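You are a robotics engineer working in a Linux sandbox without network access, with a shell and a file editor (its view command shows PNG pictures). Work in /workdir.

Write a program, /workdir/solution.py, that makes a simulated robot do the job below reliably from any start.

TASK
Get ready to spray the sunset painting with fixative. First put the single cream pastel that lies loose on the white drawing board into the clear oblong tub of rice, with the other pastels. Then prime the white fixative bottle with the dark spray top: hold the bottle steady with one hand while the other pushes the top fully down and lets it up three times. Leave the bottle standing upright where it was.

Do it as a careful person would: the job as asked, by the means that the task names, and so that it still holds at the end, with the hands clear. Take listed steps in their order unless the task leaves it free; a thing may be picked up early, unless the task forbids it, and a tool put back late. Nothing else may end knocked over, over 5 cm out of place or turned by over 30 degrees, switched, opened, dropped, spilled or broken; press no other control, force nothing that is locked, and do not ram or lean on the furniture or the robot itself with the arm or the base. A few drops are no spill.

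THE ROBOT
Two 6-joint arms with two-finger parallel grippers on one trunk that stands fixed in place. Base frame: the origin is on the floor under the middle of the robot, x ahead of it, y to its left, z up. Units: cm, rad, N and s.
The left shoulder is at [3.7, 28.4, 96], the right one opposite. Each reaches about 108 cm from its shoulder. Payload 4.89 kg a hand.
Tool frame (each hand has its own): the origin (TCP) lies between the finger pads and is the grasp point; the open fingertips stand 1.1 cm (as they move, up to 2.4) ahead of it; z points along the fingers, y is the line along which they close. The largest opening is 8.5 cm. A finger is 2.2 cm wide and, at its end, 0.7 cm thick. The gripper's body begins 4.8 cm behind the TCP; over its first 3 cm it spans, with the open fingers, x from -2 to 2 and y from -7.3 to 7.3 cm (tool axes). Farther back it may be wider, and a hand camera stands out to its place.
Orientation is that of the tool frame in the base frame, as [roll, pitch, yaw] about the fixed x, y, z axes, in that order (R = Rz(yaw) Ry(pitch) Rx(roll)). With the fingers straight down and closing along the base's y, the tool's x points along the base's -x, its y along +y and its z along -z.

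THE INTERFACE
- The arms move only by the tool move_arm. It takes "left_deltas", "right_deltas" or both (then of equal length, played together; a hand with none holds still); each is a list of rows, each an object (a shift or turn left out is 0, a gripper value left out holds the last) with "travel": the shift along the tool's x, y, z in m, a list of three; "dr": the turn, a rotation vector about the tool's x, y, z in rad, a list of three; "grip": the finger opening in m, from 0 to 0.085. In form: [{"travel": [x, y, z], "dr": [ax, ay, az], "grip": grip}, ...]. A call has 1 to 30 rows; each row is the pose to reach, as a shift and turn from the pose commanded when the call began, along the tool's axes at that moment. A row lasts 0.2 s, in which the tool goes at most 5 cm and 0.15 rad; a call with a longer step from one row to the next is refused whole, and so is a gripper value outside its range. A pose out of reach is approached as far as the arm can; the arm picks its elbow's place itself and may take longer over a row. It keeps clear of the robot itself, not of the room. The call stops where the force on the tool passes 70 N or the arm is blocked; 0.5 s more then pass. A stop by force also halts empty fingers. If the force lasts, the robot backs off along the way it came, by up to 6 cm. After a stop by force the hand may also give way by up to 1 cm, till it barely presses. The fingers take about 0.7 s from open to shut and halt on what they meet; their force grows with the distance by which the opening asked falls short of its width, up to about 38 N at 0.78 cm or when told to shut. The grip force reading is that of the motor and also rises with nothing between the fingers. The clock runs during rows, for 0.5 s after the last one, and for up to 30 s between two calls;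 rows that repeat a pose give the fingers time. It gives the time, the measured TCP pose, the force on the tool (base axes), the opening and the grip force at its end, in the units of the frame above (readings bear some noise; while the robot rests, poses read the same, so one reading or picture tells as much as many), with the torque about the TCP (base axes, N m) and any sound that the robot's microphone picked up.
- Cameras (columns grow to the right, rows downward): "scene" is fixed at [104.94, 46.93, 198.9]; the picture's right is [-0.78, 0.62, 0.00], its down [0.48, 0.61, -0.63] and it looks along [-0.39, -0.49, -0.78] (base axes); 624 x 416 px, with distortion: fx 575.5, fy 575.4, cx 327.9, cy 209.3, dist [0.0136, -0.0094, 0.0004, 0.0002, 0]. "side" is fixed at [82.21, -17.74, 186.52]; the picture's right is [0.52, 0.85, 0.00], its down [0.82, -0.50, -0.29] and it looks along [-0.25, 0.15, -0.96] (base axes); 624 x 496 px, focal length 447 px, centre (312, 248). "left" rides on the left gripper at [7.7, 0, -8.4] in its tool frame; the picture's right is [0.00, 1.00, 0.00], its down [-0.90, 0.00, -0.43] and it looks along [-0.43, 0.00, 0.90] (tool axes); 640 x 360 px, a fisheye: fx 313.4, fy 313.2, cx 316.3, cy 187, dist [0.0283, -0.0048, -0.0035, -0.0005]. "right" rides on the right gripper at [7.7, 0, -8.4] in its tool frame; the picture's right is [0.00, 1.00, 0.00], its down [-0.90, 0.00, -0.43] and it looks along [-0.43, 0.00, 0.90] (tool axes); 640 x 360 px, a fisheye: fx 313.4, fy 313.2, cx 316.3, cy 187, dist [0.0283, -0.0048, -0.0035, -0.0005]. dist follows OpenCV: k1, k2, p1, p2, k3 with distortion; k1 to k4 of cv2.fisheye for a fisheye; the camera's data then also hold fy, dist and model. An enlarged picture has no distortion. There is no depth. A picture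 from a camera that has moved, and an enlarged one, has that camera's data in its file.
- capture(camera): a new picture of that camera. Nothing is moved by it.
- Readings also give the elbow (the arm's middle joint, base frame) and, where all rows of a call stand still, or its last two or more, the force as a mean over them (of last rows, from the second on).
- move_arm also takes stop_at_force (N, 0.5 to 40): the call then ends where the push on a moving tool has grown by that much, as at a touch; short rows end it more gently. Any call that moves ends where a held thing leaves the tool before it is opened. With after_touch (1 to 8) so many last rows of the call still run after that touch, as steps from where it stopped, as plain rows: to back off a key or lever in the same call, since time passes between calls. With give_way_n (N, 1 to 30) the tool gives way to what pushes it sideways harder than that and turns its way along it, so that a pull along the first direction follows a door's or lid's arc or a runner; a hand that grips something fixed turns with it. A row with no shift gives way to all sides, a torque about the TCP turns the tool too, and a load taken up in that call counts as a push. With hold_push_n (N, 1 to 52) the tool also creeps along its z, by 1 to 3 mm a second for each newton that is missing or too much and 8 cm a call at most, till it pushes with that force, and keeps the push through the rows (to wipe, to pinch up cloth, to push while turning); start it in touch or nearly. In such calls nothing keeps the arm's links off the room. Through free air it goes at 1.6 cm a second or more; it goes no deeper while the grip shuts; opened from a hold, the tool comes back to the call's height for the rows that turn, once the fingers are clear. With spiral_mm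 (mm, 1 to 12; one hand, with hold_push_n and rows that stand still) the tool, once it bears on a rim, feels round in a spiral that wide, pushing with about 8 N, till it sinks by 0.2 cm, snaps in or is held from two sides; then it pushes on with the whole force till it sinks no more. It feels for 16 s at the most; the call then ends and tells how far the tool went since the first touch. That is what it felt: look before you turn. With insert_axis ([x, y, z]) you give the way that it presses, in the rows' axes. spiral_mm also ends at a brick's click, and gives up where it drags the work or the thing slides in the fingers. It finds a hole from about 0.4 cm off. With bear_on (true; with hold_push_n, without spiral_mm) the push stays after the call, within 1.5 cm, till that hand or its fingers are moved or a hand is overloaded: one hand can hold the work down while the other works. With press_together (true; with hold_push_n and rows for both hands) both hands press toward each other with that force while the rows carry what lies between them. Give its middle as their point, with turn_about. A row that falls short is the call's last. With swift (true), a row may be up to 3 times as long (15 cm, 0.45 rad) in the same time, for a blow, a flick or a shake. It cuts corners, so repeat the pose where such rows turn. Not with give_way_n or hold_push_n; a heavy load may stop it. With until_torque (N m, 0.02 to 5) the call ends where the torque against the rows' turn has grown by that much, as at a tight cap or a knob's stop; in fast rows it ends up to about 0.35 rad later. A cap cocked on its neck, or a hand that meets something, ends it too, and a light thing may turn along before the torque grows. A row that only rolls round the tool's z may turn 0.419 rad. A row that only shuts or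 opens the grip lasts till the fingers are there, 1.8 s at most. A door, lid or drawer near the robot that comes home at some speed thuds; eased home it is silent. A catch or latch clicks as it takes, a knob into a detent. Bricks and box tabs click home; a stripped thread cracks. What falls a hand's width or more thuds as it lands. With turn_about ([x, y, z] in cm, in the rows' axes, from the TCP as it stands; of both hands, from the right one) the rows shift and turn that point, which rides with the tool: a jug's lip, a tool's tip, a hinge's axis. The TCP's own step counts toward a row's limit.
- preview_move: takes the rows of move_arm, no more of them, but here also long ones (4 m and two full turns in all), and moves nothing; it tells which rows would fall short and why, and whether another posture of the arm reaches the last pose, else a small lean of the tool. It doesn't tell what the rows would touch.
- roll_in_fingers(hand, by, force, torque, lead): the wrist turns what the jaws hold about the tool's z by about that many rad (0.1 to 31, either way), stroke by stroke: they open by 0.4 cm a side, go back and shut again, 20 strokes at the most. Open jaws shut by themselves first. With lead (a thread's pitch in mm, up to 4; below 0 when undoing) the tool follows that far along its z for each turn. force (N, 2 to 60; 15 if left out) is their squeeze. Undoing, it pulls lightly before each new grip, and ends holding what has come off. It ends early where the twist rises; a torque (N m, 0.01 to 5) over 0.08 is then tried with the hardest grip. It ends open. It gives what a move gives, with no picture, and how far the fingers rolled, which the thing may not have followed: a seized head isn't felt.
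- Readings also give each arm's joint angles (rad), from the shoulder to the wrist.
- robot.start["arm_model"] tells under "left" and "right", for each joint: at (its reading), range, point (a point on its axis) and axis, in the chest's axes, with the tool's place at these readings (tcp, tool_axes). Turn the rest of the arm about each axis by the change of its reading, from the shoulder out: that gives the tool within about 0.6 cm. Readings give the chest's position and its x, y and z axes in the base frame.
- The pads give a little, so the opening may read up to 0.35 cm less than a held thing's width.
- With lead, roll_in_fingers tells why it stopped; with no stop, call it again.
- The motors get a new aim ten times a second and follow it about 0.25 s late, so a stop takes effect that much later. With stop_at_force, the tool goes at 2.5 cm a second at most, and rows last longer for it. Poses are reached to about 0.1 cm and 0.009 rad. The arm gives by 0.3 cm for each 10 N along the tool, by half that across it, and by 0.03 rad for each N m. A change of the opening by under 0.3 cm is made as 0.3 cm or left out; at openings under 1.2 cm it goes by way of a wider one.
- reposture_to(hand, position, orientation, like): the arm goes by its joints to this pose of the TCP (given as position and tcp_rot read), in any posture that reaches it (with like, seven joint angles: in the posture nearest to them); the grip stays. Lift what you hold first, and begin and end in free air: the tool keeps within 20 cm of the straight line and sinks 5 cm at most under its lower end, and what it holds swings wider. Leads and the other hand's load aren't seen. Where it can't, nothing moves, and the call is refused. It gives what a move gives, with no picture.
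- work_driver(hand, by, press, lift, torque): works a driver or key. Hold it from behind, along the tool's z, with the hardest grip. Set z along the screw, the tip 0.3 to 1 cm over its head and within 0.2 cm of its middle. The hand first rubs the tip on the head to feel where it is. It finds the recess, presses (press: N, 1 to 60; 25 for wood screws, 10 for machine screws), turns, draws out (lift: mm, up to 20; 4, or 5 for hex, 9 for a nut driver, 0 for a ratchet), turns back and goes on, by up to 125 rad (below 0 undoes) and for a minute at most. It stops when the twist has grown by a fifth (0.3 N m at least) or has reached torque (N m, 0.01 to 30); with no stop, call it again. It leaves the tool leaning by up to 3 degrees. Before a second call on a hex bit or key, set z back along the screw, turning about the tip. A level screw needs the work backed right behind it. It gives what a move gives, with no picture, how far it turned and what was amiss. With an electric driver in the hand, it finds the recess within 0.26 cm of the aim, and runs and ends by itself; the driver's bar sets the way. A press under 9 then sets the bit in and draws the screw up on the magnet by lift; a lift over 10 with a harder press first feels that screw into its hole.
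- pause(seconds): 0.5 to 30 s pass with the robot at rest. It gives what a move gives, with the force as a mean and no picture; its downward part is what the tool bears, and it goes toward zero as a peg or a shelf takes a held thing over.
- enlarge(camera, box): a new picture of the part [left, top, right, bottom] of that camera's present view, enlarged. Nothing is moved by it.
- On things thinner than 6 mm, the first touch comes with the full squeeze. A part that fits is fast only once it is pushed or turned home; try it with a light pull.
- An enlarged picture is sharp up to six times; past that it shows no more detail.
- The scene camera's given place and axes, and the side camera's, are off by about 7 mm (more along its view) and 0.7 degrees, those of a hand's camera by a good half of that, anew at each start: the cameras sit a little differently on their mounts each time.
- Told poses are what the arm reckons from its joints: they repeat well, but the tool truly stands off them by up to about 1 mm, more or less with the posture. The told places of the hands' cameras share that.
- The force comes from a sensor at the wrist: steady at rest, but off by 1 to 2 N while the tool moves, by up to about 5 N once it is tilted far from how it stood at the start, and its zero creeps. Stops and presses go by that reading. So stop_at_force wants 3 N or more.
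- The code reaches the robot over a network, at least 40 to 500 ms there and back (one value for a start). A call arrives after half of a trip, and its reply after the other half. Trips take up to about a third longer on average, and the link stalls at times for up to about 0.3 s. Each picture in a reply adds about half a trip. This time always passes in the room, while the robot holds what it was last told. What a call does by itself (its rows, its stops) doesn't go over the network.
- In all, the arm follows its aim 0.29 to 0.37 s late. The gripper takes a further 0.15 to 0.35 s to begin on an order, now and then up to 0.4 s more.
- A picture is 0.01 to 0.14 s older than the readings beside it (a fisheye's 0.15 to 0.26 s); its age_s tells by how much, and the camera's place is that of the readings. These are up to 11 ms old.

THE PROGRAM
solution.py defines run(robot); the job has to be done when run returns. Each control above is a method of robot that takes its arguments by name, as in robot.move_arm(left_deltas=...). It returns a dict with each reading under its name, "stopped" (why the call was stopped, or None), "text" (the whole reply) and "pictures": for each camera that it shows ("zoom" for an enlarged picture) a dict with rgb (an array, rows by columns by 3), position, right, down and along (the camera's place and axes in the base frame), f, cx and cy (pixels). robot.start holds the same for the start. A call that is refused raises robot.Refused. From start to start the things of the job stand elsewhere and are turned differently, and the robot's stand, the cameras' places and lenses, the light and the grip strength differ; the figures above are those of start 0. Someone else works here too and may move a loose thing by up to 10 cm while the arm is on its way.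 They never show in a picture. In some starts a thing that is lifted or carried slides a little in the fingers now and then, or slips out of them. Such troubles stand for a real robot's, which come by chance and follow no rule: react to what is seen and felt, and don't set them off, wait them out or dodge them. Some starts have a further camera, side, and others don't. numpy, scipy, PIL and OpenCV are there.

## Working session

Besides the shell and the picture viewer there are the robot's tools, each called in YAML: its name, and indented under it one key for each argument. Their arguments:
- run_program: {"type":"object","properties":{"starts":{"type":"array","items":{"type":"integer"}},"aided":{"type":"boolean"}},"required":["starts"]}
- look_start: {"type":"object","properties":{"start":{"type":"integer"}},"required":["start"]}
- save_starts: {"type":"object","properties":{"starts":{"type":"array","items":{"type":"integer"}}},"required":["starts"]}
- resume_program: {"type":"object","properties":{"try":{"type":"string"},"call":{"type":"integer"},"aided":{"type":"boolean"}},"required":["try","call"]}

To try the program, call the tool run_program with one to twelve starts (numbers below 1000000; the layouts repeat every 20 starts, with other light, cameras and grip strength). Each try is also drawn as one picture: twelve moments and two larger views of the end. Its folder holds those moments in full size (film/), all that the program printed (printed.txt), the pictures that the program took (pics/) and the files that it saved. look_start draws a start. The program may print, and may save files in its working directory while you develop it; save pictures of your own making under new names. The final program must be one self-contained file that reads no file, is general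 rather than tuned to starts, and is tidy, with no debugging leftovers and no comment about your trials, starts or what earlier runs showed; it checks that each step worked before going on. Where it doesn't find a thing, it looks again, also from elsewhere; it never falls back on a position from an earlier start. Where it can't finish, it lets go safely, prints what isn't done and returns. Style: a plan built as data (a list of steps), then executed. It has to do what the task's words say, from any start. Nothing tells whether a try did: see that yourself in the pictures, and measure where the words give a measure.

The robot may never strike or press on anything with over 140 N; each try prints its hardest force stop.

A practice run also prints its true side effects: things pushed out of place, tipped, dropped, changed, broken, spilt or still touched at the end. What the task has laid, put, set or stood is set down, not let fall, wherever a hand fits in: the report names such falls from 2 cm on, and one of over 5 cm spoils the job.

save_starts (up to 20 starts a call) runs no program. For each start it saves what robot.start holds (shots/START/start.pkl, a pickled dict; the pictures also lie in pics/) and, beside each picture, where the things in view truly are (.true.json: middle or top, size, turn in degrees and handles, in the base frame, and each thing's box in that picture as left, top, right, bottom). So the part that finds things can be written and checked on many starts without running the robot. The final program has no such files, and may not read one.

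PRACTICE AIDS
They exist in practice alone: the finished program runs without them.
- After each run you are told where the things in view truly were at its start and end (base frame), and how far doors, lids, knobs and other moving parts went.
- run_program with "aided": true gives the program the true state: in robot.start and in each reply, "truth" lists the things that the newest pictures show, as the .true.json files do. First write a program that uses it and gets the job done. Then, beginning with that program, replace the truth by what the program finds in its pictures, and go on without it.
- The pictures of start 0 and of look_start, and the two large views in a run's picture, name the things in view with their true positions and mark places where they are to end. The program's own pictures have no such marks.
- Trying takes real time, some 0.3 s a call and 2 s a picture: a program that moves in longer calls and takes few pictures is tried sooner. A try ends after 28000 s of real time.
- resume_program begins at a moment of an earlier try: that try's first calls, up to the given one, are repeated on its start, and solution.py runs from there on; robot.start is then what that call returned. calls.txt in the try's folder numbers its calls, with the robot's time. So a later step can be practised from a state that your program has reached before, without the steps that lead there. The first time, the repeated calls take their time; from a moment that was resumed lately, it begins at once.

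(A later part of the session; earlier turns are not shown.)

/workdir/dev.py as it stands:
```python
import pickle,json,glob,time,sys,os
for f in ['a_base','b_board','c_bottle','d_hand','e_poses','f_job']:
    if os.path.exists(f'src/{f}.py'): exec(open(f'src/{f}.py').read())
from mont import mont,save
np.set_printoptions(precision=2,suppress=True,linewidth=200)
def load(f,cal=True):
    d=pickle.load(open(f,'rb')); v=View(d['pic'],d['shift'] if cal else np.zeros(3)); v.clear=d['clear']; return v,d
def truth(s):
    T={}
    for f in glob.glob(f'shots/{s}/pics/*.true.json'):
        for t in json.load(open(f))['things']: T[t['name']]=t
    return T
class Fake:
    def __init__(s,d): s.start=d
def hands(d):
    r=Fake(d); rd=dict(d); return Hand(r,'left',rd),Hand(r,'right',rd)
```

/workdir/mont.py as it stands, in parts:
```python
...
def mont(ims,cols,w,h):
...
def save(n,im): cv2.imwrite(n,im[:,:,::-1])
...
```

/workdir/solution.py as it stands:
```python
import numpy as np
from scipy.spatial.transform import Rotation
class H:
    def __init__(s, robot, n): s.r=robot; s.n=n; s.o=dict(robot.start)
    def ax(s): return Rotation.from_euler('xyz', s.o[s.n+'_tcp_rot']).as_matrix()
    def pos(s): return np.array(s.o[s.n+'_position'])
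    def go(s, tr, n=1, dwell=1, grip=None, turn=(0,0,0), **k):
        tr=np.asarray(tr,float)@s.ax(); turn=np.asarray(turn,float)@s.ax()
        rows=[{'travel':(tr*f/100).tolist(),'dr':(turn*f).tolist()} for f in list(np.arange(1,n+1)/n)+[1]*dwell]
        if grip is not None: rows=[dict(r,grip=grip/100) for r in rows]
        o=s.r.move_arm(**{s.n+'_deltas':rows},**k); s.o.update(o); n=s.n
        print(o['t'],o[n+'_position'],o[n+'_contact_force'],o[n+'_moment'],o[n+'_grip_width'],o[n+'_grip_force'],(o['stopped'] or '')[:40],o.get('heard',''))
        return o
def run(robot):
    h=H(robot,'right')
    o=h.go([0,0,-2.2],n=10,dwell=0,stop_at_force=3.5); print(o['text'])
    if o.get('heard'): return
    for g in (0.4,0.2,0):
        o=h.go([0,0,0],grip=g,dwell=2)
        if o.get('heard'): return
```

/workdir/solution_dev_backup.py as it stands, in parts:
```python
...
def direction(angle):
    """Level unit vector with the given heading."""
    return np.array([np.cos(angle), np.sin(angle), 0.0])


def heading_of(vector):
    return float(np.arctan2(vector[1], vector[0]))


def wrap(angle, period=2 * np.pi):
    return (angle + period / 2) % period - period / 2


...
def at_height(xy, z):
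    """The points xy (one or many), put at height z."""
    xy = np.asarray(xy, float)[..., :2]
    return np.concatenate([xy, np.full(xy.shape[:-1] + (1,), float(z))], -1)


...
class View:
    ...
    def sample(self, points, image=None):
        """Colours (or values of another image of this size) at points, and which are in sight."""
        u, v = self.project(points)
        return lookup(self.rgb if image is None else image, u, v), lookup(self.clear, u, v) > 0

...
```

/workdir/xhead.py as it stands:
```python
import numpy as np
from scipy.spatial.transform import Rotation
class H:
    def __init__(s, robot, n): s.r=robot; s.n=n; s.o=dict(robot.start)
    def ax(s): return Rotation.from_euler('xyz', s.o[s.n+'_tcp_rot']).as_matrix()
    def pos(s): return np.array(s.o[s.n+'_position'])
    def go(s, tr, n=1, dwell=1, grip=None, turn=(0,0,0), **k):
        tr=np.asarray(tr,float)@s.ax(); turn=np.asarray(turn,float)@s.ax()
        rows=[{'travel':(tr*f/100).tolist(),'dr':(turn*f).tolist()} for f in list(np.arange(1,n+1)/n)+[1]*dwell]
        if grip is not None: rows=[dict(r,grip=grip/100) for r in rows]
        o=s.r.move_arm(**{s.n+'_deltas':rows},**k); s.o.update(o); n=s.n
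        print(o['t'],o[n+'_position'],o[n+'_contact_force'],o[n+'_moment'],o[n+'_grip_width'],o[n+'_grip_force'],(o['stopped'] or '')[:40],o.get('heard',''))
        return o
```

```bash
cd /workdir; cat xhead.py > solution.py; cat >> solution.py <<'EOF'
def run(robot):
    h=H(robot,'right')
    for g in (0.25,0,0):
        o=h.go([0,0,0],grip=g,dwell=3)
        if o.get('heard'): return
    h.go([0,0,-1.1],n=5,dwell=2)
    for i in range(12):
        o=h.go([0,0,-0.1],dwell=1)
        if o.get('heard') or o['right_grip_width']<0.9: break
EOF
```

```text
(no output)
```

resume_program:
  try: "006_start31"
  call: 17

```text
start 31: the program ran to its end; ended at 56 s after 16 calls; force stops 0; side effects: pastel cream is still touched; picture: runs/010_start31/film.png
truly, at the start (base frame, cm): cream pastel middle [74.2, -10.4, 80.7], turned -99.0 degrees; rice tub middle [80.9, -21.8, 82.8], turned -136.0 degrees; fixative bottle middle [68.4, 14.9, 89.0], turned -62.0 degrees; fixative pump middle [68.4, 14.9, 99.6], slid to -0.0 (shut 0.0, open 0.6)
truly, at the end (base frame, cm): cream pastel middle [83.1, -21.8, 81.1], turned -100.0 degrees; rice tub middle [80.9, -21.8, 82.8], turned -136.0 degrees; fixative bottle middle [68.4, 14.9, 89.0], turned -62.0 degrees; fixative pump middle [68.4, 14.9, 99.6], slid to -0.0 (shut 0.0, open 0.6); pink pastel middle [84.2, -19.1, 81.1], turned -141.0 degrees; orange pastel middle [80.4, -20.3, 81.1], turned 67.0 degrees; mauve pastel middle [86.0, -22.5, 81.0], turned -180.0 degrees; yellow pastel middle [82.4, -18.0, 81.1], turned -175.0 degrees; tangerine pastel middle [83.9, -24.7, 81.0], turned -173.0 degrees; slate grey pastel middle [80.5, -24.2, 81.3], turned -128.0 degrees; peach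 pastel middle [86.0, -24.3, 81.0], turned -172.0 degrees; red pastel middle [79.4, -18.6, 81.0], turned -151.0 degrees; vermilion pastel middle [78.3, -20.3, 81.1], turned -155.0 degrees; lavender pastel middle [83.0, -16.3, 81.0], turned -127.0 degrees; violet pastel middle [77.8, -23.3, 80.9], turned 178.0 degrees; brown pastel middle [78.5, -17.3, 81.3], turned -153.0 degrees
truly, parts that move: fixative pump slides from 0 (shut) to 6 (open) mm: -0 at the start, -0 to -0 on the way, -0 at the end
35.3 [83.08, -21.35, 85.03] [2.0, -0.2, 0.7] [0.09, 0.25, -0.09] 1.18 26.0  
37.0 [83.08, -21.35, 85.03] [1.8, -0.3, 0.6] [0.1, 0.22, -0.08] 1.18 26.5  
38.6 [83.08, -21.35, 85.03] [1.9, -0.2, 0.5] [0.07, 0.24, -0.09] 1.18 26.1  
40.8 [83.07, -21.35, 83.94] [1.8, 0.2, 1.7] [0.06, 0.23, -0.07] 1.18 25.8  
42.0 [83.07, -21.37, 83.89] [1.3, 0.2, 1.9] [0.05, 0.16, -0.05] 1.18 26.2  
43.2 [83.07, -21.33, 83.78] [1.4, -0.2, 2.7] [0.13, 0.17, -0.07] 1.18 27.0  
44.5 [83.07, -21.34, 83.66] [1.2, 0.0, 2.5] [0.08, 0.15, -0.05] 1.18 26.4  
45.7 [83.06, -21.34, 83.6] [1.0, 0.0, 2.8] [0.05, 0.13, -0.04] 1.18 26.1  
46.9 [83.06, -21.33, 83.45] [2.0, -0.4, 3.3] [0.15, 0.19, -0.07] 1.1 26.4  
48.1 [83.06, -21.32, 83.45] [2.0, -0.8, 3.5] [0.13, 0.25, -0.09] 1.1 26.8  
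49.4 [83.07, -21.32, 83.45] [1.5, -0.8, 5.7] [0.12, 0.24, -0.08] 1.1 26.8  
50.6 [83.08, -21.32, 83.44] [1.4, -1.5, 7.1] [0.15, 0.27, -0.09] 1.1 26.8  
51.8 [83.1, -21.32, 83.42] [0.8, -1.3, 8.9] [0.09, 0.28, -0.08] 1.1 25.8  
53.0 [83.11, -21.31, 83.34] [1.2, -1.3, 9.6] [0.06, 0.3, -0.11] 1.1 26.1  
54.3 [83.1, -21.3, 83.31] [2.9, -2.0, 10.4] [0.1, 0.23, -0.11] 1.1 26.2  
55.5 [83.13, -21.31, 83.27] [-0.3, -1.4, 11.7] [-0.01, 0.28, -0.09] 1.1 26.2
```

```bash
cd /workdir; for d in runs/005_* runs/006_*; do echo "== $d"; awk '/## pick up/,/## see that the pastel/' $d/log.txt | cut -c1-110 | grep -v enlarge | tail -14; python - <<EOF
import pickle,glob
fs=sorted(glob.glob('$d/v*r.pkl'))
t=pickle.load(open(fs[-1],'rb'))['truth'].get('cream pastel'); print(t['centre'],t['tilt'],t['foot_top_z'])
EOF
done 2>&1 | head -260
```

```text
== runs/005_start21
      38 73.8 r [71.74, -18.39, 82.57] [-0.3, 0.0, 1.4] 3.6 0.1 stopped in row 7 (right hand): the force on th
      39 75.1 r [71.73, -18.36, 83.0] [0.1, 0.1, 0.1] 3.6 0.1 
      40 77.2 r [71.74, -18.35, 83.13] [-0.8, -0.4, 3.9] 1.12 17.0 
      41 79.1 r [71.7, -18.37, 88.61] [0.3, 0.1, -0.5] 1.12 16.0 
## lay the pastel in the tub
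    choose_laying [ 80.12 -22.24  83.32] h 459 lean 12 open 2.0 w 1.2 [0.1s]
      42 85.3 r [80.13, -22.17, 88.96] [0.0, -0.3, -0.4] 1.12 17.1 
    find_tub [ 82.49 -27.45  80.85] -42 (0.72) err [-0.01  0.35] -1 [0.4s]
      44 87.8 r [80.12, -22.31, 88.93] [0.2, -0.3, -0.2] 1.12 16.6 
      45 90.7 r [80.13, -22.28, 84.83] [0.2, 0.0, 0.3] 1.12 16.9 
      46 93.5 r [80.15, -22.26, 83.53] [-0.4, 0.0, 0.7] 1.12 16.8 stopped in row 9 (right hand): the force on 
      47 95.4 r [80.15, -22.27, 83.56] [-0.2, -0.1, -0.1] 2.01 0.0 
      48 97.5 r [80.06, -22.19, 88.87] [0.3, 0.1, -0.9] 2.04 0.0 
## see that the pastel lies in the tub
[80.1, -21.8, 81.4] 4 [80.7, 82.0]
== runs/005_start23
      10 18.6 r [65.54, -10.27, 82.52] [0.2, -0.4, 0.4] 2.64 0.0 stopped in row 7 (right hand): the force on t
      11 19.5 r [65.53, -10.26, 82.78] [-0.2, 0.0, -0.5] 2.64 0.2 
      12 21.2 r [65.52, -10.25, 82.8] [-0.2, -0.5, -0.5] 1.15 23.8 
      13 22.7 r [65.56, -10.24, 88.7] [0.1, 0.6, -1.2] 1.15 23.3 
## lay the pastel in the tub
    choose_laying [ 79.53 -18.28  83.14] h 68 lean 0 open 2.0 w 1.2 [0.1s]
      14 25.7 r [79.58, -18.23, 88.74] [-0.4, 0.0, -0.3] 1.15 24.0 
    find_tub [ 81.53 -18.48  80.85] 34 (0.82) err [ 0.03 -0.28] -2 [0.4s]
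      16 27.1 r [79.47, -18.25, 88.72] [-0.3, 0.0, -0.5] 1.15 23.3 
      17 29.4 r [79.55, -18.33, 84.77] [-0.1, 0.1, 0.7] 1.15 23.7 
      18 31.9 r [79.57, -18.32, 83.29] [0.3, 0.9, 0.6] 1.15 23.3 stopped in row 10 (right hand): the force on 
      19 33.3 r [79.57, -18.32, 83.3] [0.4, 0.8, 0.0] 1.99 0.1 
      20 35.0 r [79.5, -18.32, 88.72] [0.1, -0.5, -0.2] 2.04 0.1 
## see that the pastel lies in the tub
[79.6, -18.2, 81.4] 7 [80.8, 82.1]
== runs/005_start28
      12 29.1 r [84.37, -9.24, 82.35] [-0.2, 0.6, 1.4] 4.52 0.2 stopped in row 7 (right hand): the force on th
      13 30.2 r [84.39, -9.23, 82.68] [-1.2, 0.4, -0.3] 4.52 0.2 
      14 31.9 r [84.39, -9.23, 82.69] [-1.3, -0.1, -0.6] 3.08 34.1 
      15 33.6 r [84.35, -9.25, 88.46] [-0.6, 0.5, -0.1] 3.08 34.2 
## lay the pastel in the tub
    choose_laying [ 80.32 -20.64  82.93] h 48 lean 0 open 3.9 w 3.1 [0.1s]
      16 36.2 r [80.33, -20.63, 88.57] [-0.6, 1.4, 0.1] 3.08 33.9 
    find_tub [ 79.72 -22.24  80.85] -66 (0.74) err [-0.08  0.16] 1 [0.4s]
      18 38.1 r [80.33, -20.6, 88.56] [-0.6, 1.5, 0.8] 3.08 33.7 
      19 40.9 r [80.37, -20.67, 84.48] [-1.0, -0.2, 0.7] 3.08 34.3 
      20 42.4 r [80.35, -20.7, 84.18] [-0.6, 0.8, -0.2] 3.08 33.4 stopped in row 4 (right hand): the force on 
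      21 44.1 r [80.35, -20.7, 84.2] [-0.8, 0.4, 0.3] 3.96 0.0 
      22 45.9 r [80.28, -20.61, 88.58] [-0.2, 0.1, -0.5] 3.96 0.1 
## see that the pastel lies in the tub
[80.4, -20.7, 81.9] 2 [81.3, 82.5]
== runs/006_start31
      78 155.5 r [67.99, 14.6, 104.32] [-2.0, 0.6, 0.8] 0.0 28.7 
      79 159.5 r [36.67, -12.37, 127.74] [0.5, -0.1, 0.6] 0.0 28.2 
## stand the bottle where it was
      80 161.3 l [68.55, 15.09, 88.93] [-1.8, 0.2, -1.5] 6.19 0.1 
      81 162.9 l [68.55, 15.09, 88.93] [-2.1, 0.4, -1.5] 8.51 0.1 
## see that the bottle stands upright
      82 165.2 l [57.79, 17.32, 88.93] [-1.7, 0.1, -1.7] 8.51 0.0 
      83 capture {'camera': 'left'}
    find_bottle [68.52 15.16 80.  ] 0 (0.68) err [0.12 0.16] 59 [0.0s]
    find_bottle [68.52 15.16 80.  ] 0 (0.68) err [0.12 0.16] 59 [0.1s]
## take the left hand away
      84 166.6 l [56.78, 17.52, 88.93] [-1.1, -0.2, -1.7] 8.51 0.1 
      85 168.8 l [50.88, 18.71, 108.0] [-2.1, 0.4, -1.2] 8.51 0.0 
      86 171.6 l [36.11, 14.44, 128.65] [-1.0, 0.6, 0.0] 8.51 0.1 
[-752.7, -1849.2, -5993.1] 17 [-5994.1, -5992.1]
== runs/006_start32
      10 19.4 r [72.58, -7.3, 82.54] [0.1, -0.6, 1.8] 2.59 0.0 stopped in row 7 (right hand): the force on the
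      11 20.2 r [72.56, -7.33, 82.82] [0.7, 0.0, 0.3] 2.59 0.0 
      12 22.5 r [72.55, -7.34, 82.83] [0.6, -0.2, 0.2] 1.15 23.2 
      13 24.0 r [72.53, -7.32, 88.64] [0.4, 1.1, -0.4] 1.15 23.2 
## lay the pastel in the tub
    choose_laying [ 92.14 -21.01  83.14] h 129 lean 0 open 2.0 w 1.2 [0.2s]
      14 27.9 r [92.14, -21.05, 88.81] [-0.1, -0.1, 0.5] 1.15 23.0 
    find_tub [ 85.94 -22.01  80.85] 32 (0.71) err [ 0.14 -0.51] -1 [0.5s]
      16 29.3 r [92.13, -20.94, 88.83] [0.1, -0.1, 0.1] 1.15 22.7 
      17 31.8 r [92.12, -21.06, 84.69] [0.2, 0.2, 0.2] 1.15 22.6 
      18 34.1 r [92.18, -21.05, 83.42] [1.1, 0.2, 1.4] 1.15 23.2 stopped in row 8 (right hand): the force on t
      19 35.8 r [92.17, -21.05, 83.43] [0.8, -0.3, 0.6] 2.03 0.0 
      20 37.5 r [92.12, -21.06, 88.72] [0.8, 0.4, -0.1] 2.03 0.1 
## see that the pastel lies in the tub
[92.2, -21.1, 81.5] 2 [80.9, 82.1]
== runs/006_start33
    choose_laying [ 83.59 -15.02  83.14] h -45 lean 0 open 2.0 w 1.2 [0.1s]
      22 40.0 r [73.58, -5.07, 102.71] [0.1, 0.2, -0.1] 1.15 18.9 
    find_tub [ 66.39 -22.42  80.85] -48 (0.26) err [-22.11  -2.02] -1 [0.4s]
    find_tub [ 71.19 -17.82  80.85] -50 (0.26) err [-17.31   2.58] -3 [0.2s]
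    choose_laying [ 83.59 -15.02  83.14] h -45 lean 0 open 2.0 w 1.2 [0.1s]
      24 44.2 r [83.53, -15.03, 88.69] [-0.6, 0.0, 0.0] 1.15 18.9 
    find_tub [ 85.99 -17.42  80.85] 48 (0.46) err [-2.51  2.98] -85 [0.4s]
    find_tub [ 84.19 -19.42  80.85] 54 (0.48) err [-4.31  0.98] -79 [0.2s]
!! Failure the tub is not where it was seen
      26 48.2 r [83.64, -15.02, 83.33] [-0.1, 0.4, 0.1] 1.15 17.9 stopped in row 13 (right hand): the force on
      27 49.9 r [83.54, -15.01, 83.43] [0.0, 0.4, 0.4] 2.63 0.1 
      28 52.0 r [83.62, -15.06, 104.29] [0.1, -0.1, -0.4] 2.63 0.1 
      29 55.7 r [44.08, -17.65, 124.73] [0.5, 0.1, 0.0] 0.0 26.7 
      30 56.6 l [48.73, 27.68, 122.85] [0.1, -0.3, 0.6] 8.53 0.1 
[83.6, -15.1, 86.6] 0 [86.0, 87.1]
== runs/006_start34
      10 19.8 r [77.7, -3.67, 82.57] [0.1, -0.3, 0.7] 2.6 0.0 stopped in row 7 (right hand): the force on the 
      11 20.7 r [77.69, -3.68, 82.76] [0.3, -0.3, -0.2] 2.6 0.0 
      12 22.8 r [77.71, -3.68, 82.79] [0.5, -0.1, -0.4] 1.16 16.4 
      13 24.3 r [77.72, -3.69, 88.69] [0.6, -0.2, -0.3] 1.16 16.6 
## lay the pastel in the tub
    choose_laying [ 87.78 -14.53  83.14] h 46 lean 0 open 2.0 w 1.2 [0.2s]
      14 27.2 r [87.78, -14.57, 88.72] [0.0, 0.1, 0.3] 1.16 16.1 
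    find_tub [ 85.58 -14.53  80.85] 32 (0.76) err [-0.12 -0.13] -1 [0.4s]
      16 28.7 r [87.79, -14.56, 88.7] [0.3, 0.3, 0.3] 1.16 16.4 
      17 31.0 r [87.81, -14.47, 84.79] [0.2, -0.1, 0.3] 1.16 16.2 
      18 33.4 r [87.81, -14.47, 83.39] [-0.1, 0.1, 1.3] 1.16 16.5 stopped in row 9 (right hand): the force on 
      19 34.9 r [87.81, -14.46, 83.39] [-0.3, 0.1, 0.5] 2.04 0.1 
      20 36.6 r [87.76, -14.52, 88.72] [0.1, 0.1, -1.0] 2.04 0.1 
## see that the pastel lies in the tub
[87.8, -14.3, 81.5] 7 [80.9, 82.1]
== runs/006_start35
    choose_laying [ 69.03 -31.84  83.14] h 66 lean 0 open 2.0 w 1.2 [0.1s]
      22 38.8 r [63.29, -44.57, 102.78] [0.7, 0.0, -0.7] 1.16 23.4 
    find_tub [ 60.83 -29.44  80.85] -74 (0.50) err [-22.57  -6.64] 66 [0.4s]
    find_tub [ 60.83 -29.44  80.85] -74 (0.50) err [-22.57  -6.64] 66 [0.3s]
    choose_laying [ 69.03 -31.84  83.14] h 66 lean 0 open 2.0 w 1.2 [0.1s]
      24 43.0 r [69.06, -31.87, 88.75] [-0.1, -0.4, 0.0] 1.16 23.2 
    find_tub [ 65.43 -27.24  80.85] -74 (0.51) err [-17.97  -4.44] 66 [0.4s]
    find_tub [ 66.23 -29.44  80.85] -74 (0.51) err [-17.17  -6.64] 66 [0.2s]
!! Failure the tub is not where it was seen
      26 47.1 r [69.09, -31.84, 82.32] [0.3, -0.3, 0.0] 1.16 23.0 
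      27 48.8 r [69.08, -31.84, 82.32] [0.2, -0.1, -0.1] 2.64 0.0  heard:thud, thud
      28 51.1 r [68.98, -31.85, 104.32] [0.5, 0.0, -0.9] 2.64 0.1  heard:thud
      29 54.8 r [35.7, -15.07, 127.67] [0.4, 0.2, -0.3] 0.0 29.6 
      30 55.7 l [42.5, 21.09, 126.38] [0.3, 0.2, -0.3] 8.52 0.1 
[69.1, -31.7, 86.7] 3 [86.1, 87.2]
== runs/006_start36
      10 18.8 r [70.23, -15.51, 82.54] [0.3, 0.0, 1.2] 2.55 0.1 stopped in row 8 (right hand): the force on th
      11 19.6 r [70.24, -15.52, 82.74] [0.2, -0.3, -0.1] 2.55 0.1 
      12 21.3 r [70.24, -15.52, 82.74] [0.4, 0.0, 0.3] 1.15 20.3 
      13 22.8 r [70.22, -15.5, 88.76] [0.3, 0.4, -0.2] 1.15 20.5 
## lay the pastel in the tub
    choose_laying [ 90.61 -20.41  83.14] h 47 lean 0 open 2.0 w 1.2 [0.2s]
      14 26.5 r [90.65, -20.42, 88.68] [-0.2, 0.2, 0.7] 1.15 20.4 
    find_tub [ 84.41 -24.21  80.85] 42 (0.80) err [0.11 0.29] 1 [0.4s]
      16 28.0 r [90.63, -20.44, 88.76] [0.1, 0.4, 0.6] 1.15 20.6 
      17 30.4 r [90.62, -20.4, 84.69] [0.4, -0.2, 0.6] 1.15 20.8 
      18 32.8 r [90.63, -20.39, 83.34] [0.4, 0.3, 1.6] 1.15 20.2 stopped in row 9 (right hand): the force on t
      19 34.3 r [90.54, -20.37, 83.35] [0.0, 0.2, 0.7] 2.04 0.0 
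      20 36.0 r [90.62, -20.37, 88.68] [0.2, 0.6, -0.1] 2.04 0.0 
## see that the pastel lies in the tub
[90.6, -20.3, 81.5] 6 [80.9, 82.1]
== runs/006_start37
      10 19.9 r [75.19, -10.91, 82.59] [-0.6, -0.6, 0.7] 2.63 0.1 stopped in row 7 (right hand): the force on 
      11 20.8 r [75.14, -10.84, 82.84] [-0.4, -0.7, 0.3] 2.63 0.1 
      12 23.3 r [75.15, -10.85, 82.85] [-0.4, -0.7, 0.2] 1.15 23.5 
      13 24.9 r [75.11, -10.86, 88.66] [-0.8, -1.6, 0.8] 1.15 24.6 
## lay the pastel in the tub
    choose_laying [ 91.5  -17.7   83.14] h 38 lean 0 open 2.0 w 1.2 [0.2s]
      14 28.2 r [91.55, -17.65, 88.72] [-0.5, -0.6, -0.2] 1.15 24.2 
    find_tub [ 85.9  -21.5   80.85] 34 (0.78) err [0.1 0. ] 1 [0.4s]
      16 29.7 r [91.52, -17.66, 88.81] [-0.5, -0.7, -0.3] 1.15 24.3 
      17 32.2 r [91.51, -17.67, 84.71] [-0.6, -1.3, 0.6] 1.15 24.4 
      18 34.6 r [91.53, -17.66, 83.38] [-0.9, -1.2, 1.3] 1.15 23.8 stopped in row 9 (right hand): the force on
      19 35.9 r [91.53, -17.66, 83.4] [-1.1, -1.2, 0.7] 2.05 0.1 
      20 37.6 r [91.51, -17.78, 88.68] [-0.4, -0.8, 0.0] 2.05 0.1 
## see that the pastel lies in the tub
[91.5, -17.7, 81.4] 5 [80.8, 82.0]
== runs/006_start38
      10 23.1 r [71.17, -10.97, 82.61] [-0.1, 0.5, 1.6] 2.59 0.1 stopped in row 7 (right hand): the force on t
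      11 24.3 r [71.18, -10.98, 82.82] [-0.1, 0.0, 0.3] 2.59 0.0 
      12 26.6 r [71.17, -10.95, 82.88] [0.0, 0.2, 1.8] 1.15 16.7 
      13 28.4 r [71.21, -10.95, 88.65] [0.0, 0.6, -0.8] 1.15 16.7 
## lay the pastel in the tub
    choose_laying [84.21 -9.68 83.14] h -58 lean 0 open 2.0 w 1.2 [0.6s]
      14 33.0 r [84.22, -9.76, 88.75] [-0.6, 0.1, 0.2] 1.15 15.7 
    find_tub [ 89.81 -11.28  80.85] 36 (0.75) err [ 0.51 -0.38] 3 [0.4s]
      16 35.4 r [84.25, -9.66, 88.76] [-0.7, 0.2, -0.5] 1.15 16.3 
      17 38.3 r [84.24, -9.64, 84.66] [-0.4, 0.6, -0.3] 1.15 15.8 
      18 40.9 r [84.2, -9.62, 83.55] [0.3, 0.5, 1.5] 1.15 15.8 stopped in row 8 (right hand): the force on the
      19 42.8 r [84.2, -9.62, 83.57] [0.3, 0.4, 0.4] 2.04 0.0 
      20 44.9 r [84.19, -9.71, 88.67] [-0.1, 0.5, -1.0] 2.04 0.0 
## see that the pastel lies in the tub
[84.2, -9.7, 81.7] 12 [80.9, 82.5]
== runs/006_start39
      10 22.7 r [64.95, -10.19, 82.56] [0.3, 0.3, 0.9] 2.61 0.5 stopped in row 8 (right hand): the force on th
      11 23.9 r [64.97, -10.16, 82.82] [-0.2, 0.1, -0.9] 2.57 0.1 
      12 30.1 r [64.97, -10.16, 82.83] [-0.1, 0.2, -0.9] 1.17 21.3 
      13 32.0 r [65.01, -10.15, 88.7] [-0.4, -0.2, -0.7] 1.17 21.3 
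## lay the pastel in the tub
    choose_laying [ 88.64 -14.67  83.14] h 26 lean 0 open 2.0 w 1.2 [0.2s]
      14 36.4 r [88.55, -14.8, 88.81] [0.0, 0.4, -0.6] 1.17 21.0 
    find_tub [ 82.64 -17.67  80.85] 34 (0.75) err [0.44 0.33] 1 [0.4s]
      16 38.6 r [88.75, -14.65, 88.68] [-0.4, 0.1, -0.3] 1.17 21.0 
      17 41.3 r [88.63, -14.67, 84.79] [-0.4, 0.2, -0.2] 1.17 20.8 
      18 44.0 r [88.59, -14.66, 83.4] [0.1, 0.3, 0.9] 1.17 21.4 stopped in row 10 (right hand): the force on t
      19 45.8 r [88.58, -14.65, 83.42] [-0.2, 0.4, 0.2] 1.95 0.1 
      20 47.8 r [88.69, -14.74, 88.7] [0.2, 0.5, -1.2] 1.95 0.1 
## see that the pastel lies in the tub
[88.8, -14.6, 81.5] 4 [80.8, 82.1]
== runs/006_start42
      10 20.0 r [78.99, -0.05, 82.62] [0.0, -0.1, 1.4] 2.6 0.1 stopped in row 7 (right hand): the force on the
      11 20.9 r [78.99, -0.07, 82.83] [-0.4, -0.5, -0.4] 2.6 0.1 
      12 22.6 r [78.99, -0.07, 82.82] [-0.1, -0.4, -0.3] 1.16 17.5 
      13 24.0 r [78.98, -0.07, 88.72] [-0.1, 0.1, -0.5] 1.16 17.9 
## lay the pastel in the tub
    choose_laying [ 87.51 -18.7   83.14] h -37 lean 0 open 2.0 w 1.2 [0.1s]
      14 27.5 r [87.54, -18.77, 88.77] [-0.4, 0.3, 0.0] 1.16 17.3 
    find_tub [ 85.51 -18.3   80.85] 36 (0.73) err [0.21 0.2 ] 2 [0.4s]
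      16 28.9 r [87.52, -18.64, 88.74] [-0.5, 0.3, -0.3] 1.16 17.6 
      17 31.4 r [87.46, -18.68, 84.69] [0.0, 0.1, 0.1] 1.16 17.8 
      18 33.7 r [87.51, -18.71, 83.49] [-0.1, 0.1, 0.8] 1.16 17.5 stopped in row 9 (right hand): the force on 
      19 35.2 r [87.51, -18.71, 83.5] [-0.4, -0.1, 0.0] 2.04 0.0 
      20 36.9 r [87.5, -18.71, 88.67] [-0.2, -0.2, -0.8] 2.04 0.2 
## see that the pastel lies in the tub
[87.5, -18.6, 81.5] 2 [80.9, 82.1]
== runs/006_start45
    choose_laying [ 57.81 -14.84  83.14] h 34 lean 0 open 2.0 w 1.2 [0.1s]
      22 38.0 r [46.23, -22.62, 102.8] [0.7, 0.0, -0.2] 1.16 18.1 
    find_tub [49.01 -9.64 80.85] 80 (0.37) err [-31.69   7.86] 41 [0.4s]
    find_tub [ 48.61 -11.44  80.85] 80 (0.38) err [-32.09   6.06] 41 [0.2s]
    choose_laying [ 57.81 -14.84  83.14] h 34 lean 0 open 2.0 w 1.2 [0.1s]
      24 42.2 r [57.87, -14.92, 88.72] [0.2, -0.3, 0.1] 1.16 18.0 
    find_tub [ 65.41 -22.24  80.85] -16 (0.45) err [-15.29  -4.74] -55 [0.4s]
    find_tub [ 65.41 -22.44  80.85] -24 (0.44) err [-15.29  -4.94] -63 [0.3s]
!! Failure the tub is not where it was seen
      26 46.2 r [57.9, -14.95, 82.37] [0.3, 0.0, 0.7] 1.16 17.8 
      27 47.7 r [57.9, -14.95, 82.37] [0.2, -0.3, 0.8] 2.57 0.0  heard:thud, thud
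      28 50.0 r [57.86, -14.97, 104.32] [0.6, 0.0, -0.2] 2.57 0.0  heard:thud
      29 52.6 r [37.96, -8.55, 124.29] [0.1, 0.0, -0.1] 0.0 20.8 
      30 53.5 l [50.42, 24.56, 122.0] [-0.8, 0.4, 1.1] 8.52 0.1 
[57.9, -14.9, 86.6] 0 [86.0, 87.1]
== runs/006_start50
      10 25.0 r [72.91, -8.63, 82.35] [-0.2, -0.2, 1.3] 4.53 0.7 stopped in row 7 (right hand): the force on t
      11 26.2 r [72.91, -8.64, 82.66] [0.3, -0.4, 0.5] 4.53 0.1 
      12 28.7 r [72.9, -8.64, 82.65] [0.5, -0.2, 0.6] 3.09 23.7 
      13 30.6 r [72.9, -8.63, 88.45] [0.2, 0.0, 0.0] 3.09 24.0 
## lay the pastel in the tub
    choose_laying [ 90.43 -14.62  82.93] h -91 lean 0 open 3.9 w 3.1 [0.2s]
      14 34.3 r [90.4, -14.68, 88.6] [-0.6, -0.2, 0.5] 3.09 23.2 
    find_tub [ 86.63 -14.22  80.85] 26 (0.74) err [0.03 0.18] -1 [0.4s]
      16 36.7 r [90.46, -14.61, 88.54] [-0.6, 0.0, 0.5] 3.09 23.5 
      17 39.6 r [90.47, -14.62, 84.56] [-0.2, 0.5, 0.3] 3.09 23.2 
      18 42.2 r [90.47, -14.57, 83.28] [0.1, -0.3, 1.8] 3.09 23.6 stopped in row 9 (right hand): the force on 
      19 44.1 r [90.48, -14.67, 83.29] [0.1, -0.2, 0.7] 3.87 0.1 
      20 46.2 r [90.34, -14.61, 88.45] [0.7, -0.2, -0.1] 3.87 0.0 
## see that the pastel lies in the tub
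[90.4, -14.6, 81.5] 6 [80.8, 82.1]
```

```bash
cd /workdir; cat xhead.py > solution.py; cat >> solution.py <<'EOF'
def run(robot):
    h=H(robot,'right')
    o=h.go([0,0,0],grip=1.0,dwell=1)
    h.go(np.array([74.39,-9.98,88.91])-h.pos(),n=4,dwell=0)
    h.go(np.array([83.06,-21.32,88.91])-h.pos(),n=9,dwell=0)
    h.go(np.array([83.08,-21.35,85.03])-h.pos(),n=8,dwell=0)
    robot.enlarge(camera='right',box=[250,130,390,300])
    o=h.go([0,0,-2.2],n=10,dwell=0,stop_at_force=3.5)
    robot.enlarge(camera='right',box=[250,130,390,300])
    if o.get('heard'): return
    h.go([0,0,0],grip=2.0,dwell=1)
    h.go([0,0,5],n=5)
EOF
```

```text
(no output)
```

resume_program:
  try: "006_start31"
  call: 11

```text
start 31: the program ran to its end; ended at 38 s after 9 calls; force stops 0; side effects: none; picture: runs/011_start31/film.png
truly, at the start (base frame, cm): cream pastel middle [74.2, -10.4, 80.7], turned -99.0 degrees; rice tub middle [80.9, -21.8, 82.8], turned -136.0 degrees; fixative bottle middle [68.4, 14.9, 89.0], turned -62.0 degrees; fixative pump middle [68.4, 14.9, 99.6], slid to -0.0 (shut 0.0, open 0.6)
truly, at the end (base frame, cm): cream pastel middle [83.1, -21.8, 81.4], turned -101.0 degrees; rice tub middle [80.9, -21.8, 82.8], turned -136.0 degrees; fixative bottle middle [68.4, 14.9, 89.0], turned -62.0 degrees; fixative pump middle [68.4, 14.9, 99.6], slid to -0.0 (shut 0.0, open 0.6); pink pastel middle [84.1, -19.1, 81.1], turned -141.0 degrees; orange pastel middle [80.4, -20.3, 81.1], turned 67.0 degrees; mauve pastel middle [85.9, -22.5, 81.0], turned -179.0 degrees; yellow pastel middle [82.4, -18.0, 81.1], turned -175.0 degrees; slate grey pastel middle [80.5, -24.2, 81.3], turned -128.0 degrees; tangerine pastel middle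 [83.9, -24.7, 81.0], turned -174.0 degrees; peach pastel middle [86.0, -24.3, 81.0], turned -172.0 degrees; red pastel middle [79.4, -18.6, 81.0], turned -151.0 degrees; vermilion pastel middle [78.3, -20.3, 81.1], turned -155.0 degrees; pale green pastel middle [81.8, -16.2, 81.1], turned -123.0 degrees; lavender pastel middle [83.0, -16.3, 81.0], turned -127.0 degrees; violet pastel middle [77.8, -23.3, 80.9], turned 178.0 degrees
truly, parts that move: fixative pump slides from 0 (shut) to 6 (open) mm: -0 at the start, -0 to -0 on the way, -0 at the end
24.7 [74.43, -9.95, 83.11] [1.4, -0.4, 3.3] [0.02, 0.24, -0.08] 1.18 18.0  
26.3 [74.37, -10.09, 88.83] [2.0, -0.2, 0.8] [0.11, 0.25, -0.11] 1.18 18.3  
28.9 [83.02, -21.28, 89.02] [1.0, 0.6, 0.8] [-0.01, 0.12, -0.03] 1.18 18.2  
31.4 [83.17, -21.38, 84.99] [1.7, -0.4, 1.0] [0.14, 0.19, -0.08] 1.18 17.8  
34.2 [83.17, -21.34, 83.64] [1.6, 0.1, 1.4] [0.05, 0.22, -0.07] 1.18 22.3 stopped in row 9 (right hand): the force 
36.2 [83.17, -21.34, 83.65] [1.8, 0.0, 0.7] [0.06, 0.25, -0.08] 2.01 0.0  
38.2 [83.11, -21.36, 88.58] [1.7, -0.2, 0.6] [0.09, 0.21, -0.08] 2.01 0.1
```

```bash
cd /workdir; ls runs/011_start31/pics; python - <<'EOF'
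from PIL import Image
import glob
fs=sorted(glob.glob('runs/011_start31/pics/*zoom*.png'))
ims=[Image.open(f).convert('RGB') for f in fs]
print([i.size for i in ims])
W=sum(i.size[0] for i in ims);H=max(i.size[1] for i in ims)
o=Image.new('RGB',(W,H));x=0
for i in ims: o.paste(i,(x,0));x+=i.size[0]
o=o.point(lambda v:int(255*(v/255)**0.7)); o.save('v/a.png')
EOF
```

```text
022_zoom.json
022_zoom.png
024_zoom.json
024_zoom.png
[(640, 640), (640, 640)]
```

View /workdir/v/a.png

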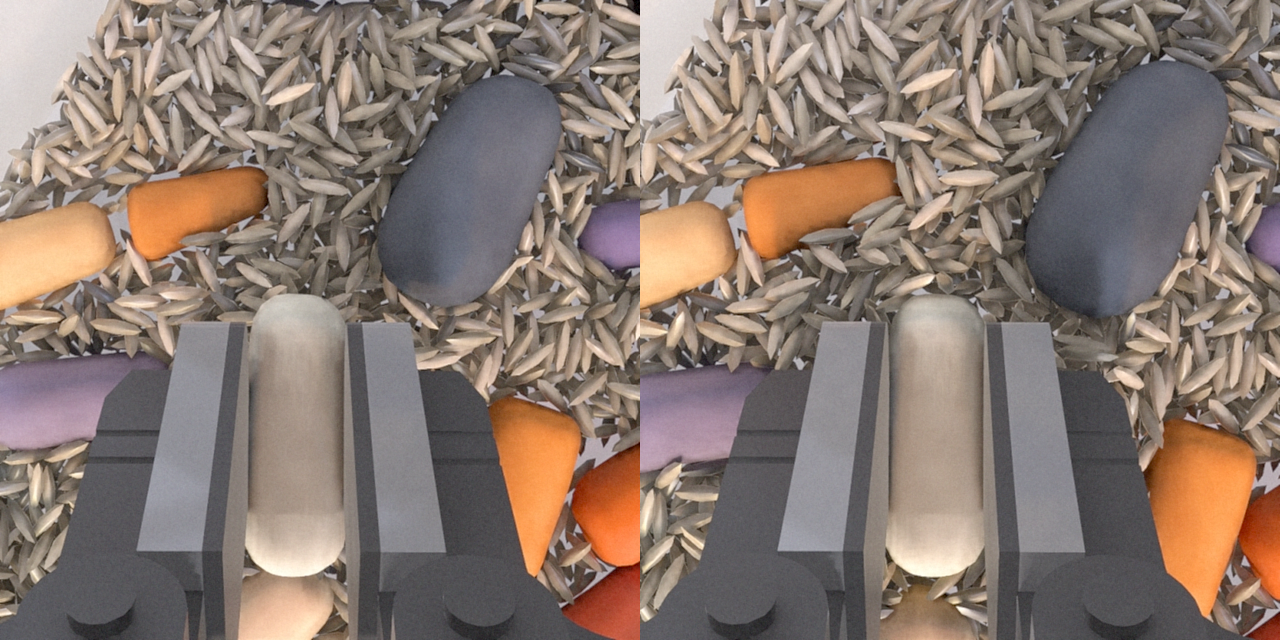

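```bash
cd /workdir; cat show.py; cat mont.py; python - <<'EOF'
import pickle,glob
for d in sorted(glob.glob('runs/00[456]_*')):
    fs=sorted(glob.glob(d+'/v*l.pkl'))
    if len(fs)<2: continue
    T=pickle.load(open(fs[1],'rb'))['truth']
    print(d,T['fixative bottle']['centre'],T['fixative bottle']['yaw'],[f[-9:-4] for f in fs], [k for k in T if 'pastel' not in k])
EOF
sed -n '/find the bottle/,/push the top the first/p' runs/006_start36/log.txt | cut -c1-120
```

```text
import pickle,sys,glob
from mont import *
def load(f):
    return pickle.load(open(f,'rb'))
if __name__=='__main__':
    out,cols,w,h=sys.argv[1],int(sys.argv[2]),int(sys.argv[3]),int(sys.argv[4])
    save(out,mont([(load(f)['pic']['rgb'],f.split('/')[-2][-7:]+' '+f.split('/')[-1][:-4]) for f in sys.argv[5:]],cols,w,h))
import pickle,numpy as np,cv2,sys
def mont(ims,cols,w,h):
    out=[]
    for im,lab in ims:
        s=min(w/im.shape[1],h/im.shape[0])
        r=cv2.resize(im,None,fx=s,fy=s,interpolation=cv2.INTER_AREA if s<1 else cv2.INTER_CUBIC)
        c=np.zeros((h,w,3),np.uint8); c[:min(h,r.shape[0]),:min(w,r.shape[1])]=r[:h,:w]
        cv2.putText(c,lab,(4,16),0,0.55,(255,255,0),2); out.append(c)
    while len(out)%cols: out.append(np.zeros((h,w,3),np.uint8))
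    return np.vstack([np.hstack(out[i:i+cols]) for i in range(0,len(out),cols)])
def save(n,im): cv2.imwrite(n,im[:,:,::-1])
if __name__=='__main__':
    D=[pickle.load(open(f'shots/{s}/start.pkl','rb')) for s in range(20)]
    for c in ['scene','left','right','side']:
        save(f'v/all_{c}.png',mont([(d['pictures'][c]['rgb'],str(i)) for i,d in enumerate(D) if c in d['pictures']],4,480,320 if c in('scene','side') else 270))
runs/005_start21 [70.1, 13.1, 89.0] -139.0 ['v000l', 'v055l', 'v058l', 'v060l', 'v062l', 'v098l'] ['rice tub', 'fixative bottle', 'fixative pump']
runs/005_start23 [89.3, 38.6, 89.0] 55.0 ['v000l', 'v027l', 'v030l', 'v032l', 'v034l', 'v041l', 'v043l', 'v087l', 'v089l'] ['rice tub', 'fixative bottle', 'fixative pump']
runs/005_start28 [67.5, 12.8, 89.0] 26.0 ['v000l', 'v029l', 'v032l', 'v034l', 'v036l', 'v075l'] ['rice tub', 'fixative bottle', 'fixative pump']
runs/006_start31 [68.4, 14.9, 89.0] -62.0 ['v000l', 'v034l', 'v037l', 'v039l', 'v041l', 'v083l'] ['rice tub', 'fixative bottle', 'fixative pump']
runs/006_start32 [72.2, 14.7, 89.0] -96.0 ['v000l', 'v027l', 'v030l', 'v032l', 'v034l', 'v076l'] ['rice tub', 'fixative bottle', 'fixative pump']
runs/006_start34 [94.3, 34.4, 89.0] -92.0 ['v000l', 'v027l', 'v030l', 'v032l', 'v034l', 'v041l', 'v043l', 'v084l', 'v086l'] ['rice tub', 'fixative bottle', 'fixative pump', 'graphite stick']
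runs/006_start36 [92.1, 36.8, 89.0] 125.0 ['v000l', 'v027l', 'v030l', 'v032l', 'v034l', 'v041l', 'v043l', 'v081l', 'v083l'] ['rice tub', 'fixative bottle', 'fixative pump']
runs/006_start37 [67.1, 19.6, 89.0] 74.0 ['v000l', 'v027l', 'v030l', 'v032l', 'v034l', 'v076l'] ['rice tub', 'fixative bottle', 'fixative pump']
runs/006_start38 [77.1, 39.0, 89.0] 50.0 ['v000l', 'v027l', 'v030l', 'v032l', 'v034l', 'v041l', 'v043l', 'v086l', 'v088l'] ['rice tub', 'fixative bottle', 'fixative pump']
runs/006_start39 [74.9, 36.1, 89.0] 79.0 ['v000l', 'v027l', 'v030l', 'v032l', 'v034l', 'v041l', 'v043l', 'v084l', 'v086l'] ['rice tub', 'fixative bottle', 'fixative pump']
runs/006_start42 [91.1, 27.2, 89.0] 64.0 ['v000l', 'v027l', 'v030l', 'v032l', 'v034l', 'v041l', 'v043l', 'v084l', 'v086l'] ['rice tub', 'fixative bottle', 'fixative pump']
runs/006_start50 [85.1, 34.4, 89.0] 53.0 ['v000l', 'v027l', 'v030l', 'v032l', 'v034l', 'v041l', 'v043l', 'v081l', 'v083l'] ['rice tub', 'fixative bottle', 'fixative pump']
## find the bottle
      26 47.8 l [76.23, 34.99, 116.09] [-0.7, -0.5, 0.3] 8.51 0.0 
      27 capture {'camera': 'left'}
    camera_shift None [0.2s]
    find_bottle [92.64 36.55 80.  ] 0 (0.59) err [ 0.54 -0.25] 55 [0.1s]
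      28 50.7 l [75.71, 35.01, 107.96] [-0.4, -1.7, -0.6] 8.51 0.0 
## hold the bottle where both hands reach it
      29 52.8 l [75.71, 34.99, 94.93] [-0.4, -1.4, -0.4] 8.51 0.1 
      30 capture {'camera': 'left'}
    camera_shift [ 0.42 -0.06 -0.21] [0.2s]
    find_bottle [92.64 36.95 80.  ] 0 (0.71) err [0.54 0.15] 55 [0.0s]
    find_bottle [92.64 36.95 80.  ] 0 (0.71) err [0.54 0.15] 55 [0.1s]
      31 55.0 l [84.73, 36.3, 89.04] [-0.5, -1.8, -0.7] 8.51 0.0 
      32 capture {'camera': 'left'}
    camera_shift [ 0.39  0.   -0.18] [0.2s]
    find_bottle [92.34 36.86 80.  ] 0 (0.50) err [0.24 0.06] 55 [0.0s]
    find_bottle [92.34 36.86 80.  ] 0 (0.50) err [0.24 0.06] 55 [0.1s]
      33 57.1 l [91.93, 36.79, 88.99] [-1.0, -1.6, -1.1] 8.51 0.1 
      34 capture {'camera': 'left'}
    camera_shift [ 0.42  0.   -0.12] [0.2s]
    find_bottle [92.39 36.86 80.  ] 0 (0.64) err [0.29 0.06] 55 [0.0s]
    find_bottle [92.39 36.86 80.  ] 0 (0.64) err [0.29 0.06] 55 [0.1s]
      35 59.8 l [91.95, 36.81, 89.01] [-0.7, -1.7, -0.6] 5.52 38.2 
    bare_table 351 first [[87.39 31.86 80.  ]] [0.0s]
      36 60.9 l [91.98, 36.82, 89.92] [0.0, -1.5, -3.4] 5.52 38.2 
      37 66.0 l [73.88, 17.83, 89.93] [0.3, -0.7, -1.0] 5.52 38.8 
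      38 67.1 l [73.86, 17.82, 89.93] [0.2, -1.3, -0.5] 5.52 39.1 stopped in row 3 (left hand): the force on the tool ch
      39 69.0 l [73.86, 17.81, 89.93] [-0.4, -1.4, -1.0] 6.16 0.1 
      40 70.7 l [73.86, 17.82, 89.93] [-0.5, -1.2, -1.2] 8.51 0.1 
      41 capture {'camera': 'left'}
    find_bottle [75.25 18.03 80.  ] 0 (0.62) err [0.25 0.03] 55 [0.0s]
    find_bottle [75.25 18.03 80.  ] 0 (0.62) err [0.25 0.03] 55 [0.1s]
      42 71.8 l [74.93, 18.02, 89.0] [-0.8, -1.6, -0.5] 8.51 0.1 
      43 capture {'camera': 'left'}
    find_bottle [75.25 18.09 80.  ] 0 (0.68) err [0.25 0.09] 55 [0.0s]
    find_bottle [75.25 18.09 80.  ] 0 (0.68) err [0.25 0.09] 55 [0.1s]
      44 73.7 l [74.96, 18.04, 88.99] [-0.7, -2.1, -0.1] 5.52 31.0 
## aim at the spray top
      45 77.8 r [73.56, 17.02, 109.44] [-0.3, -0.4, 0.8] 0.0 29.5 
      46 capture {'camera': 'right'}
    find_bottle [75.11 18.09 80.  ] 0 (0.33) err [ 0.11 -0.01] 54 [0.0s]
## push the top the first time
```

View /workdir/runs/006_start36/film.png

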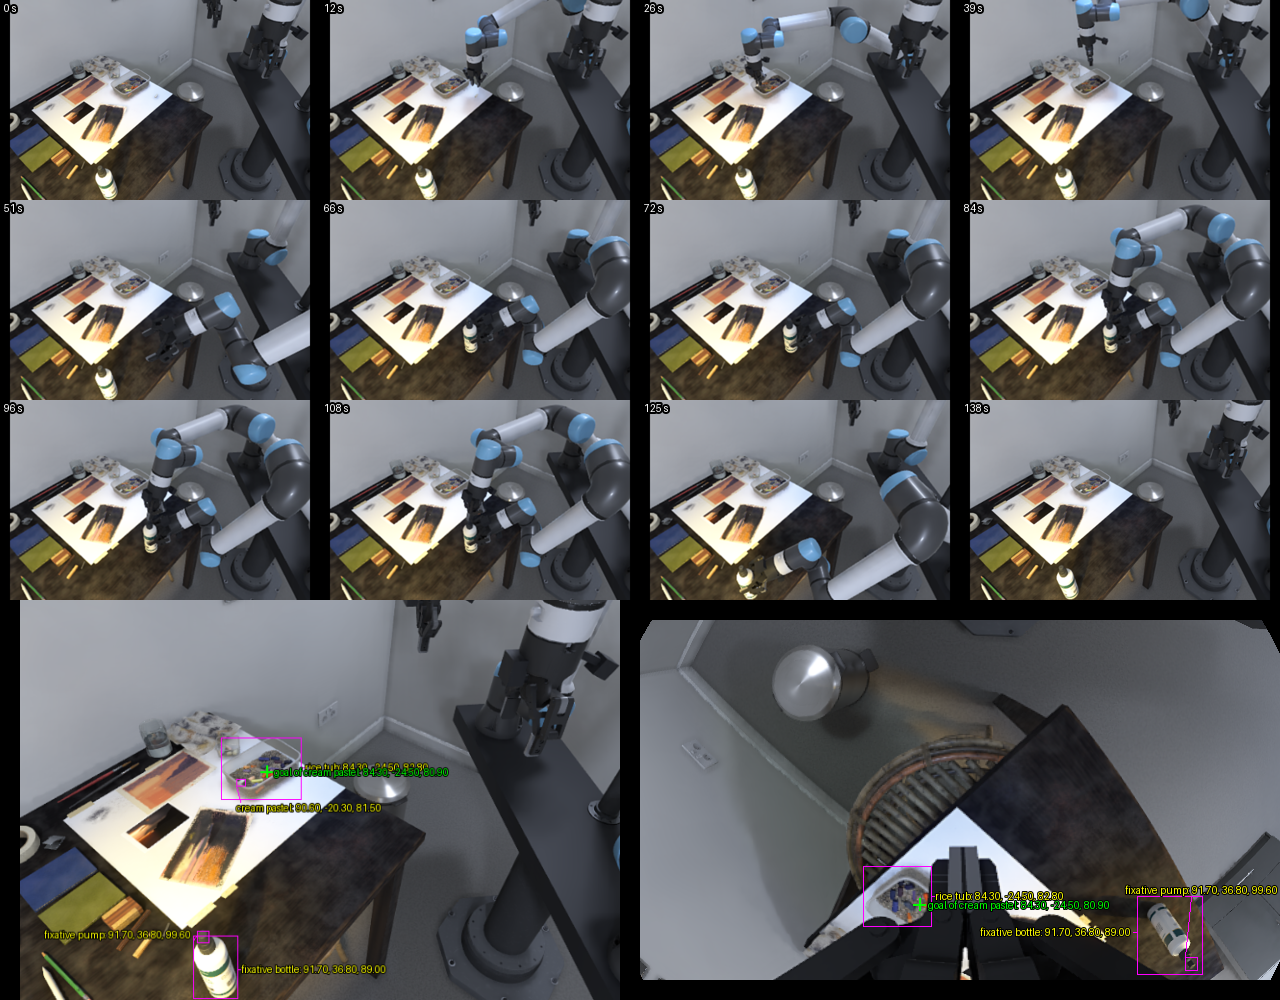

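```bash
cd /workdir; cat > t7.py <<'EOF'
exec(open('dev.py').read())
ims=[]
for d in sorted(glob.glob('runs/00[456]_*')):
    fs=sorted(glob.glob(d+'/v*l.pkl'))
    if len(fs)<4: continue
    v,D=load(fs[2]); T=D['truth']['fixative bottle']; c=np.array(T['centre'])
    to=heading_of(v.position-c)
    ac=direction(to+np.pi/2)
    zs=np.arange(102,79,-0.04); xs=np.arange(-4,4,0.04)
    P=at_height(c,0)+xs[None,:,None]*ac+zs[:,None,None]*UP
    im,_=v.sample(P)
    ims.append((im.astype(np.uint8),f"{d[-2:]} rel {np.degrees(wrap(to-np.radians(T['yaw']))):.0f}"))
ims.sort(key=lambda x:int(x[1].split()[-1]))
save('v/a.png',mont(ims,6,260,750))
EOF
python t7.py
```

```text
(no output)
```

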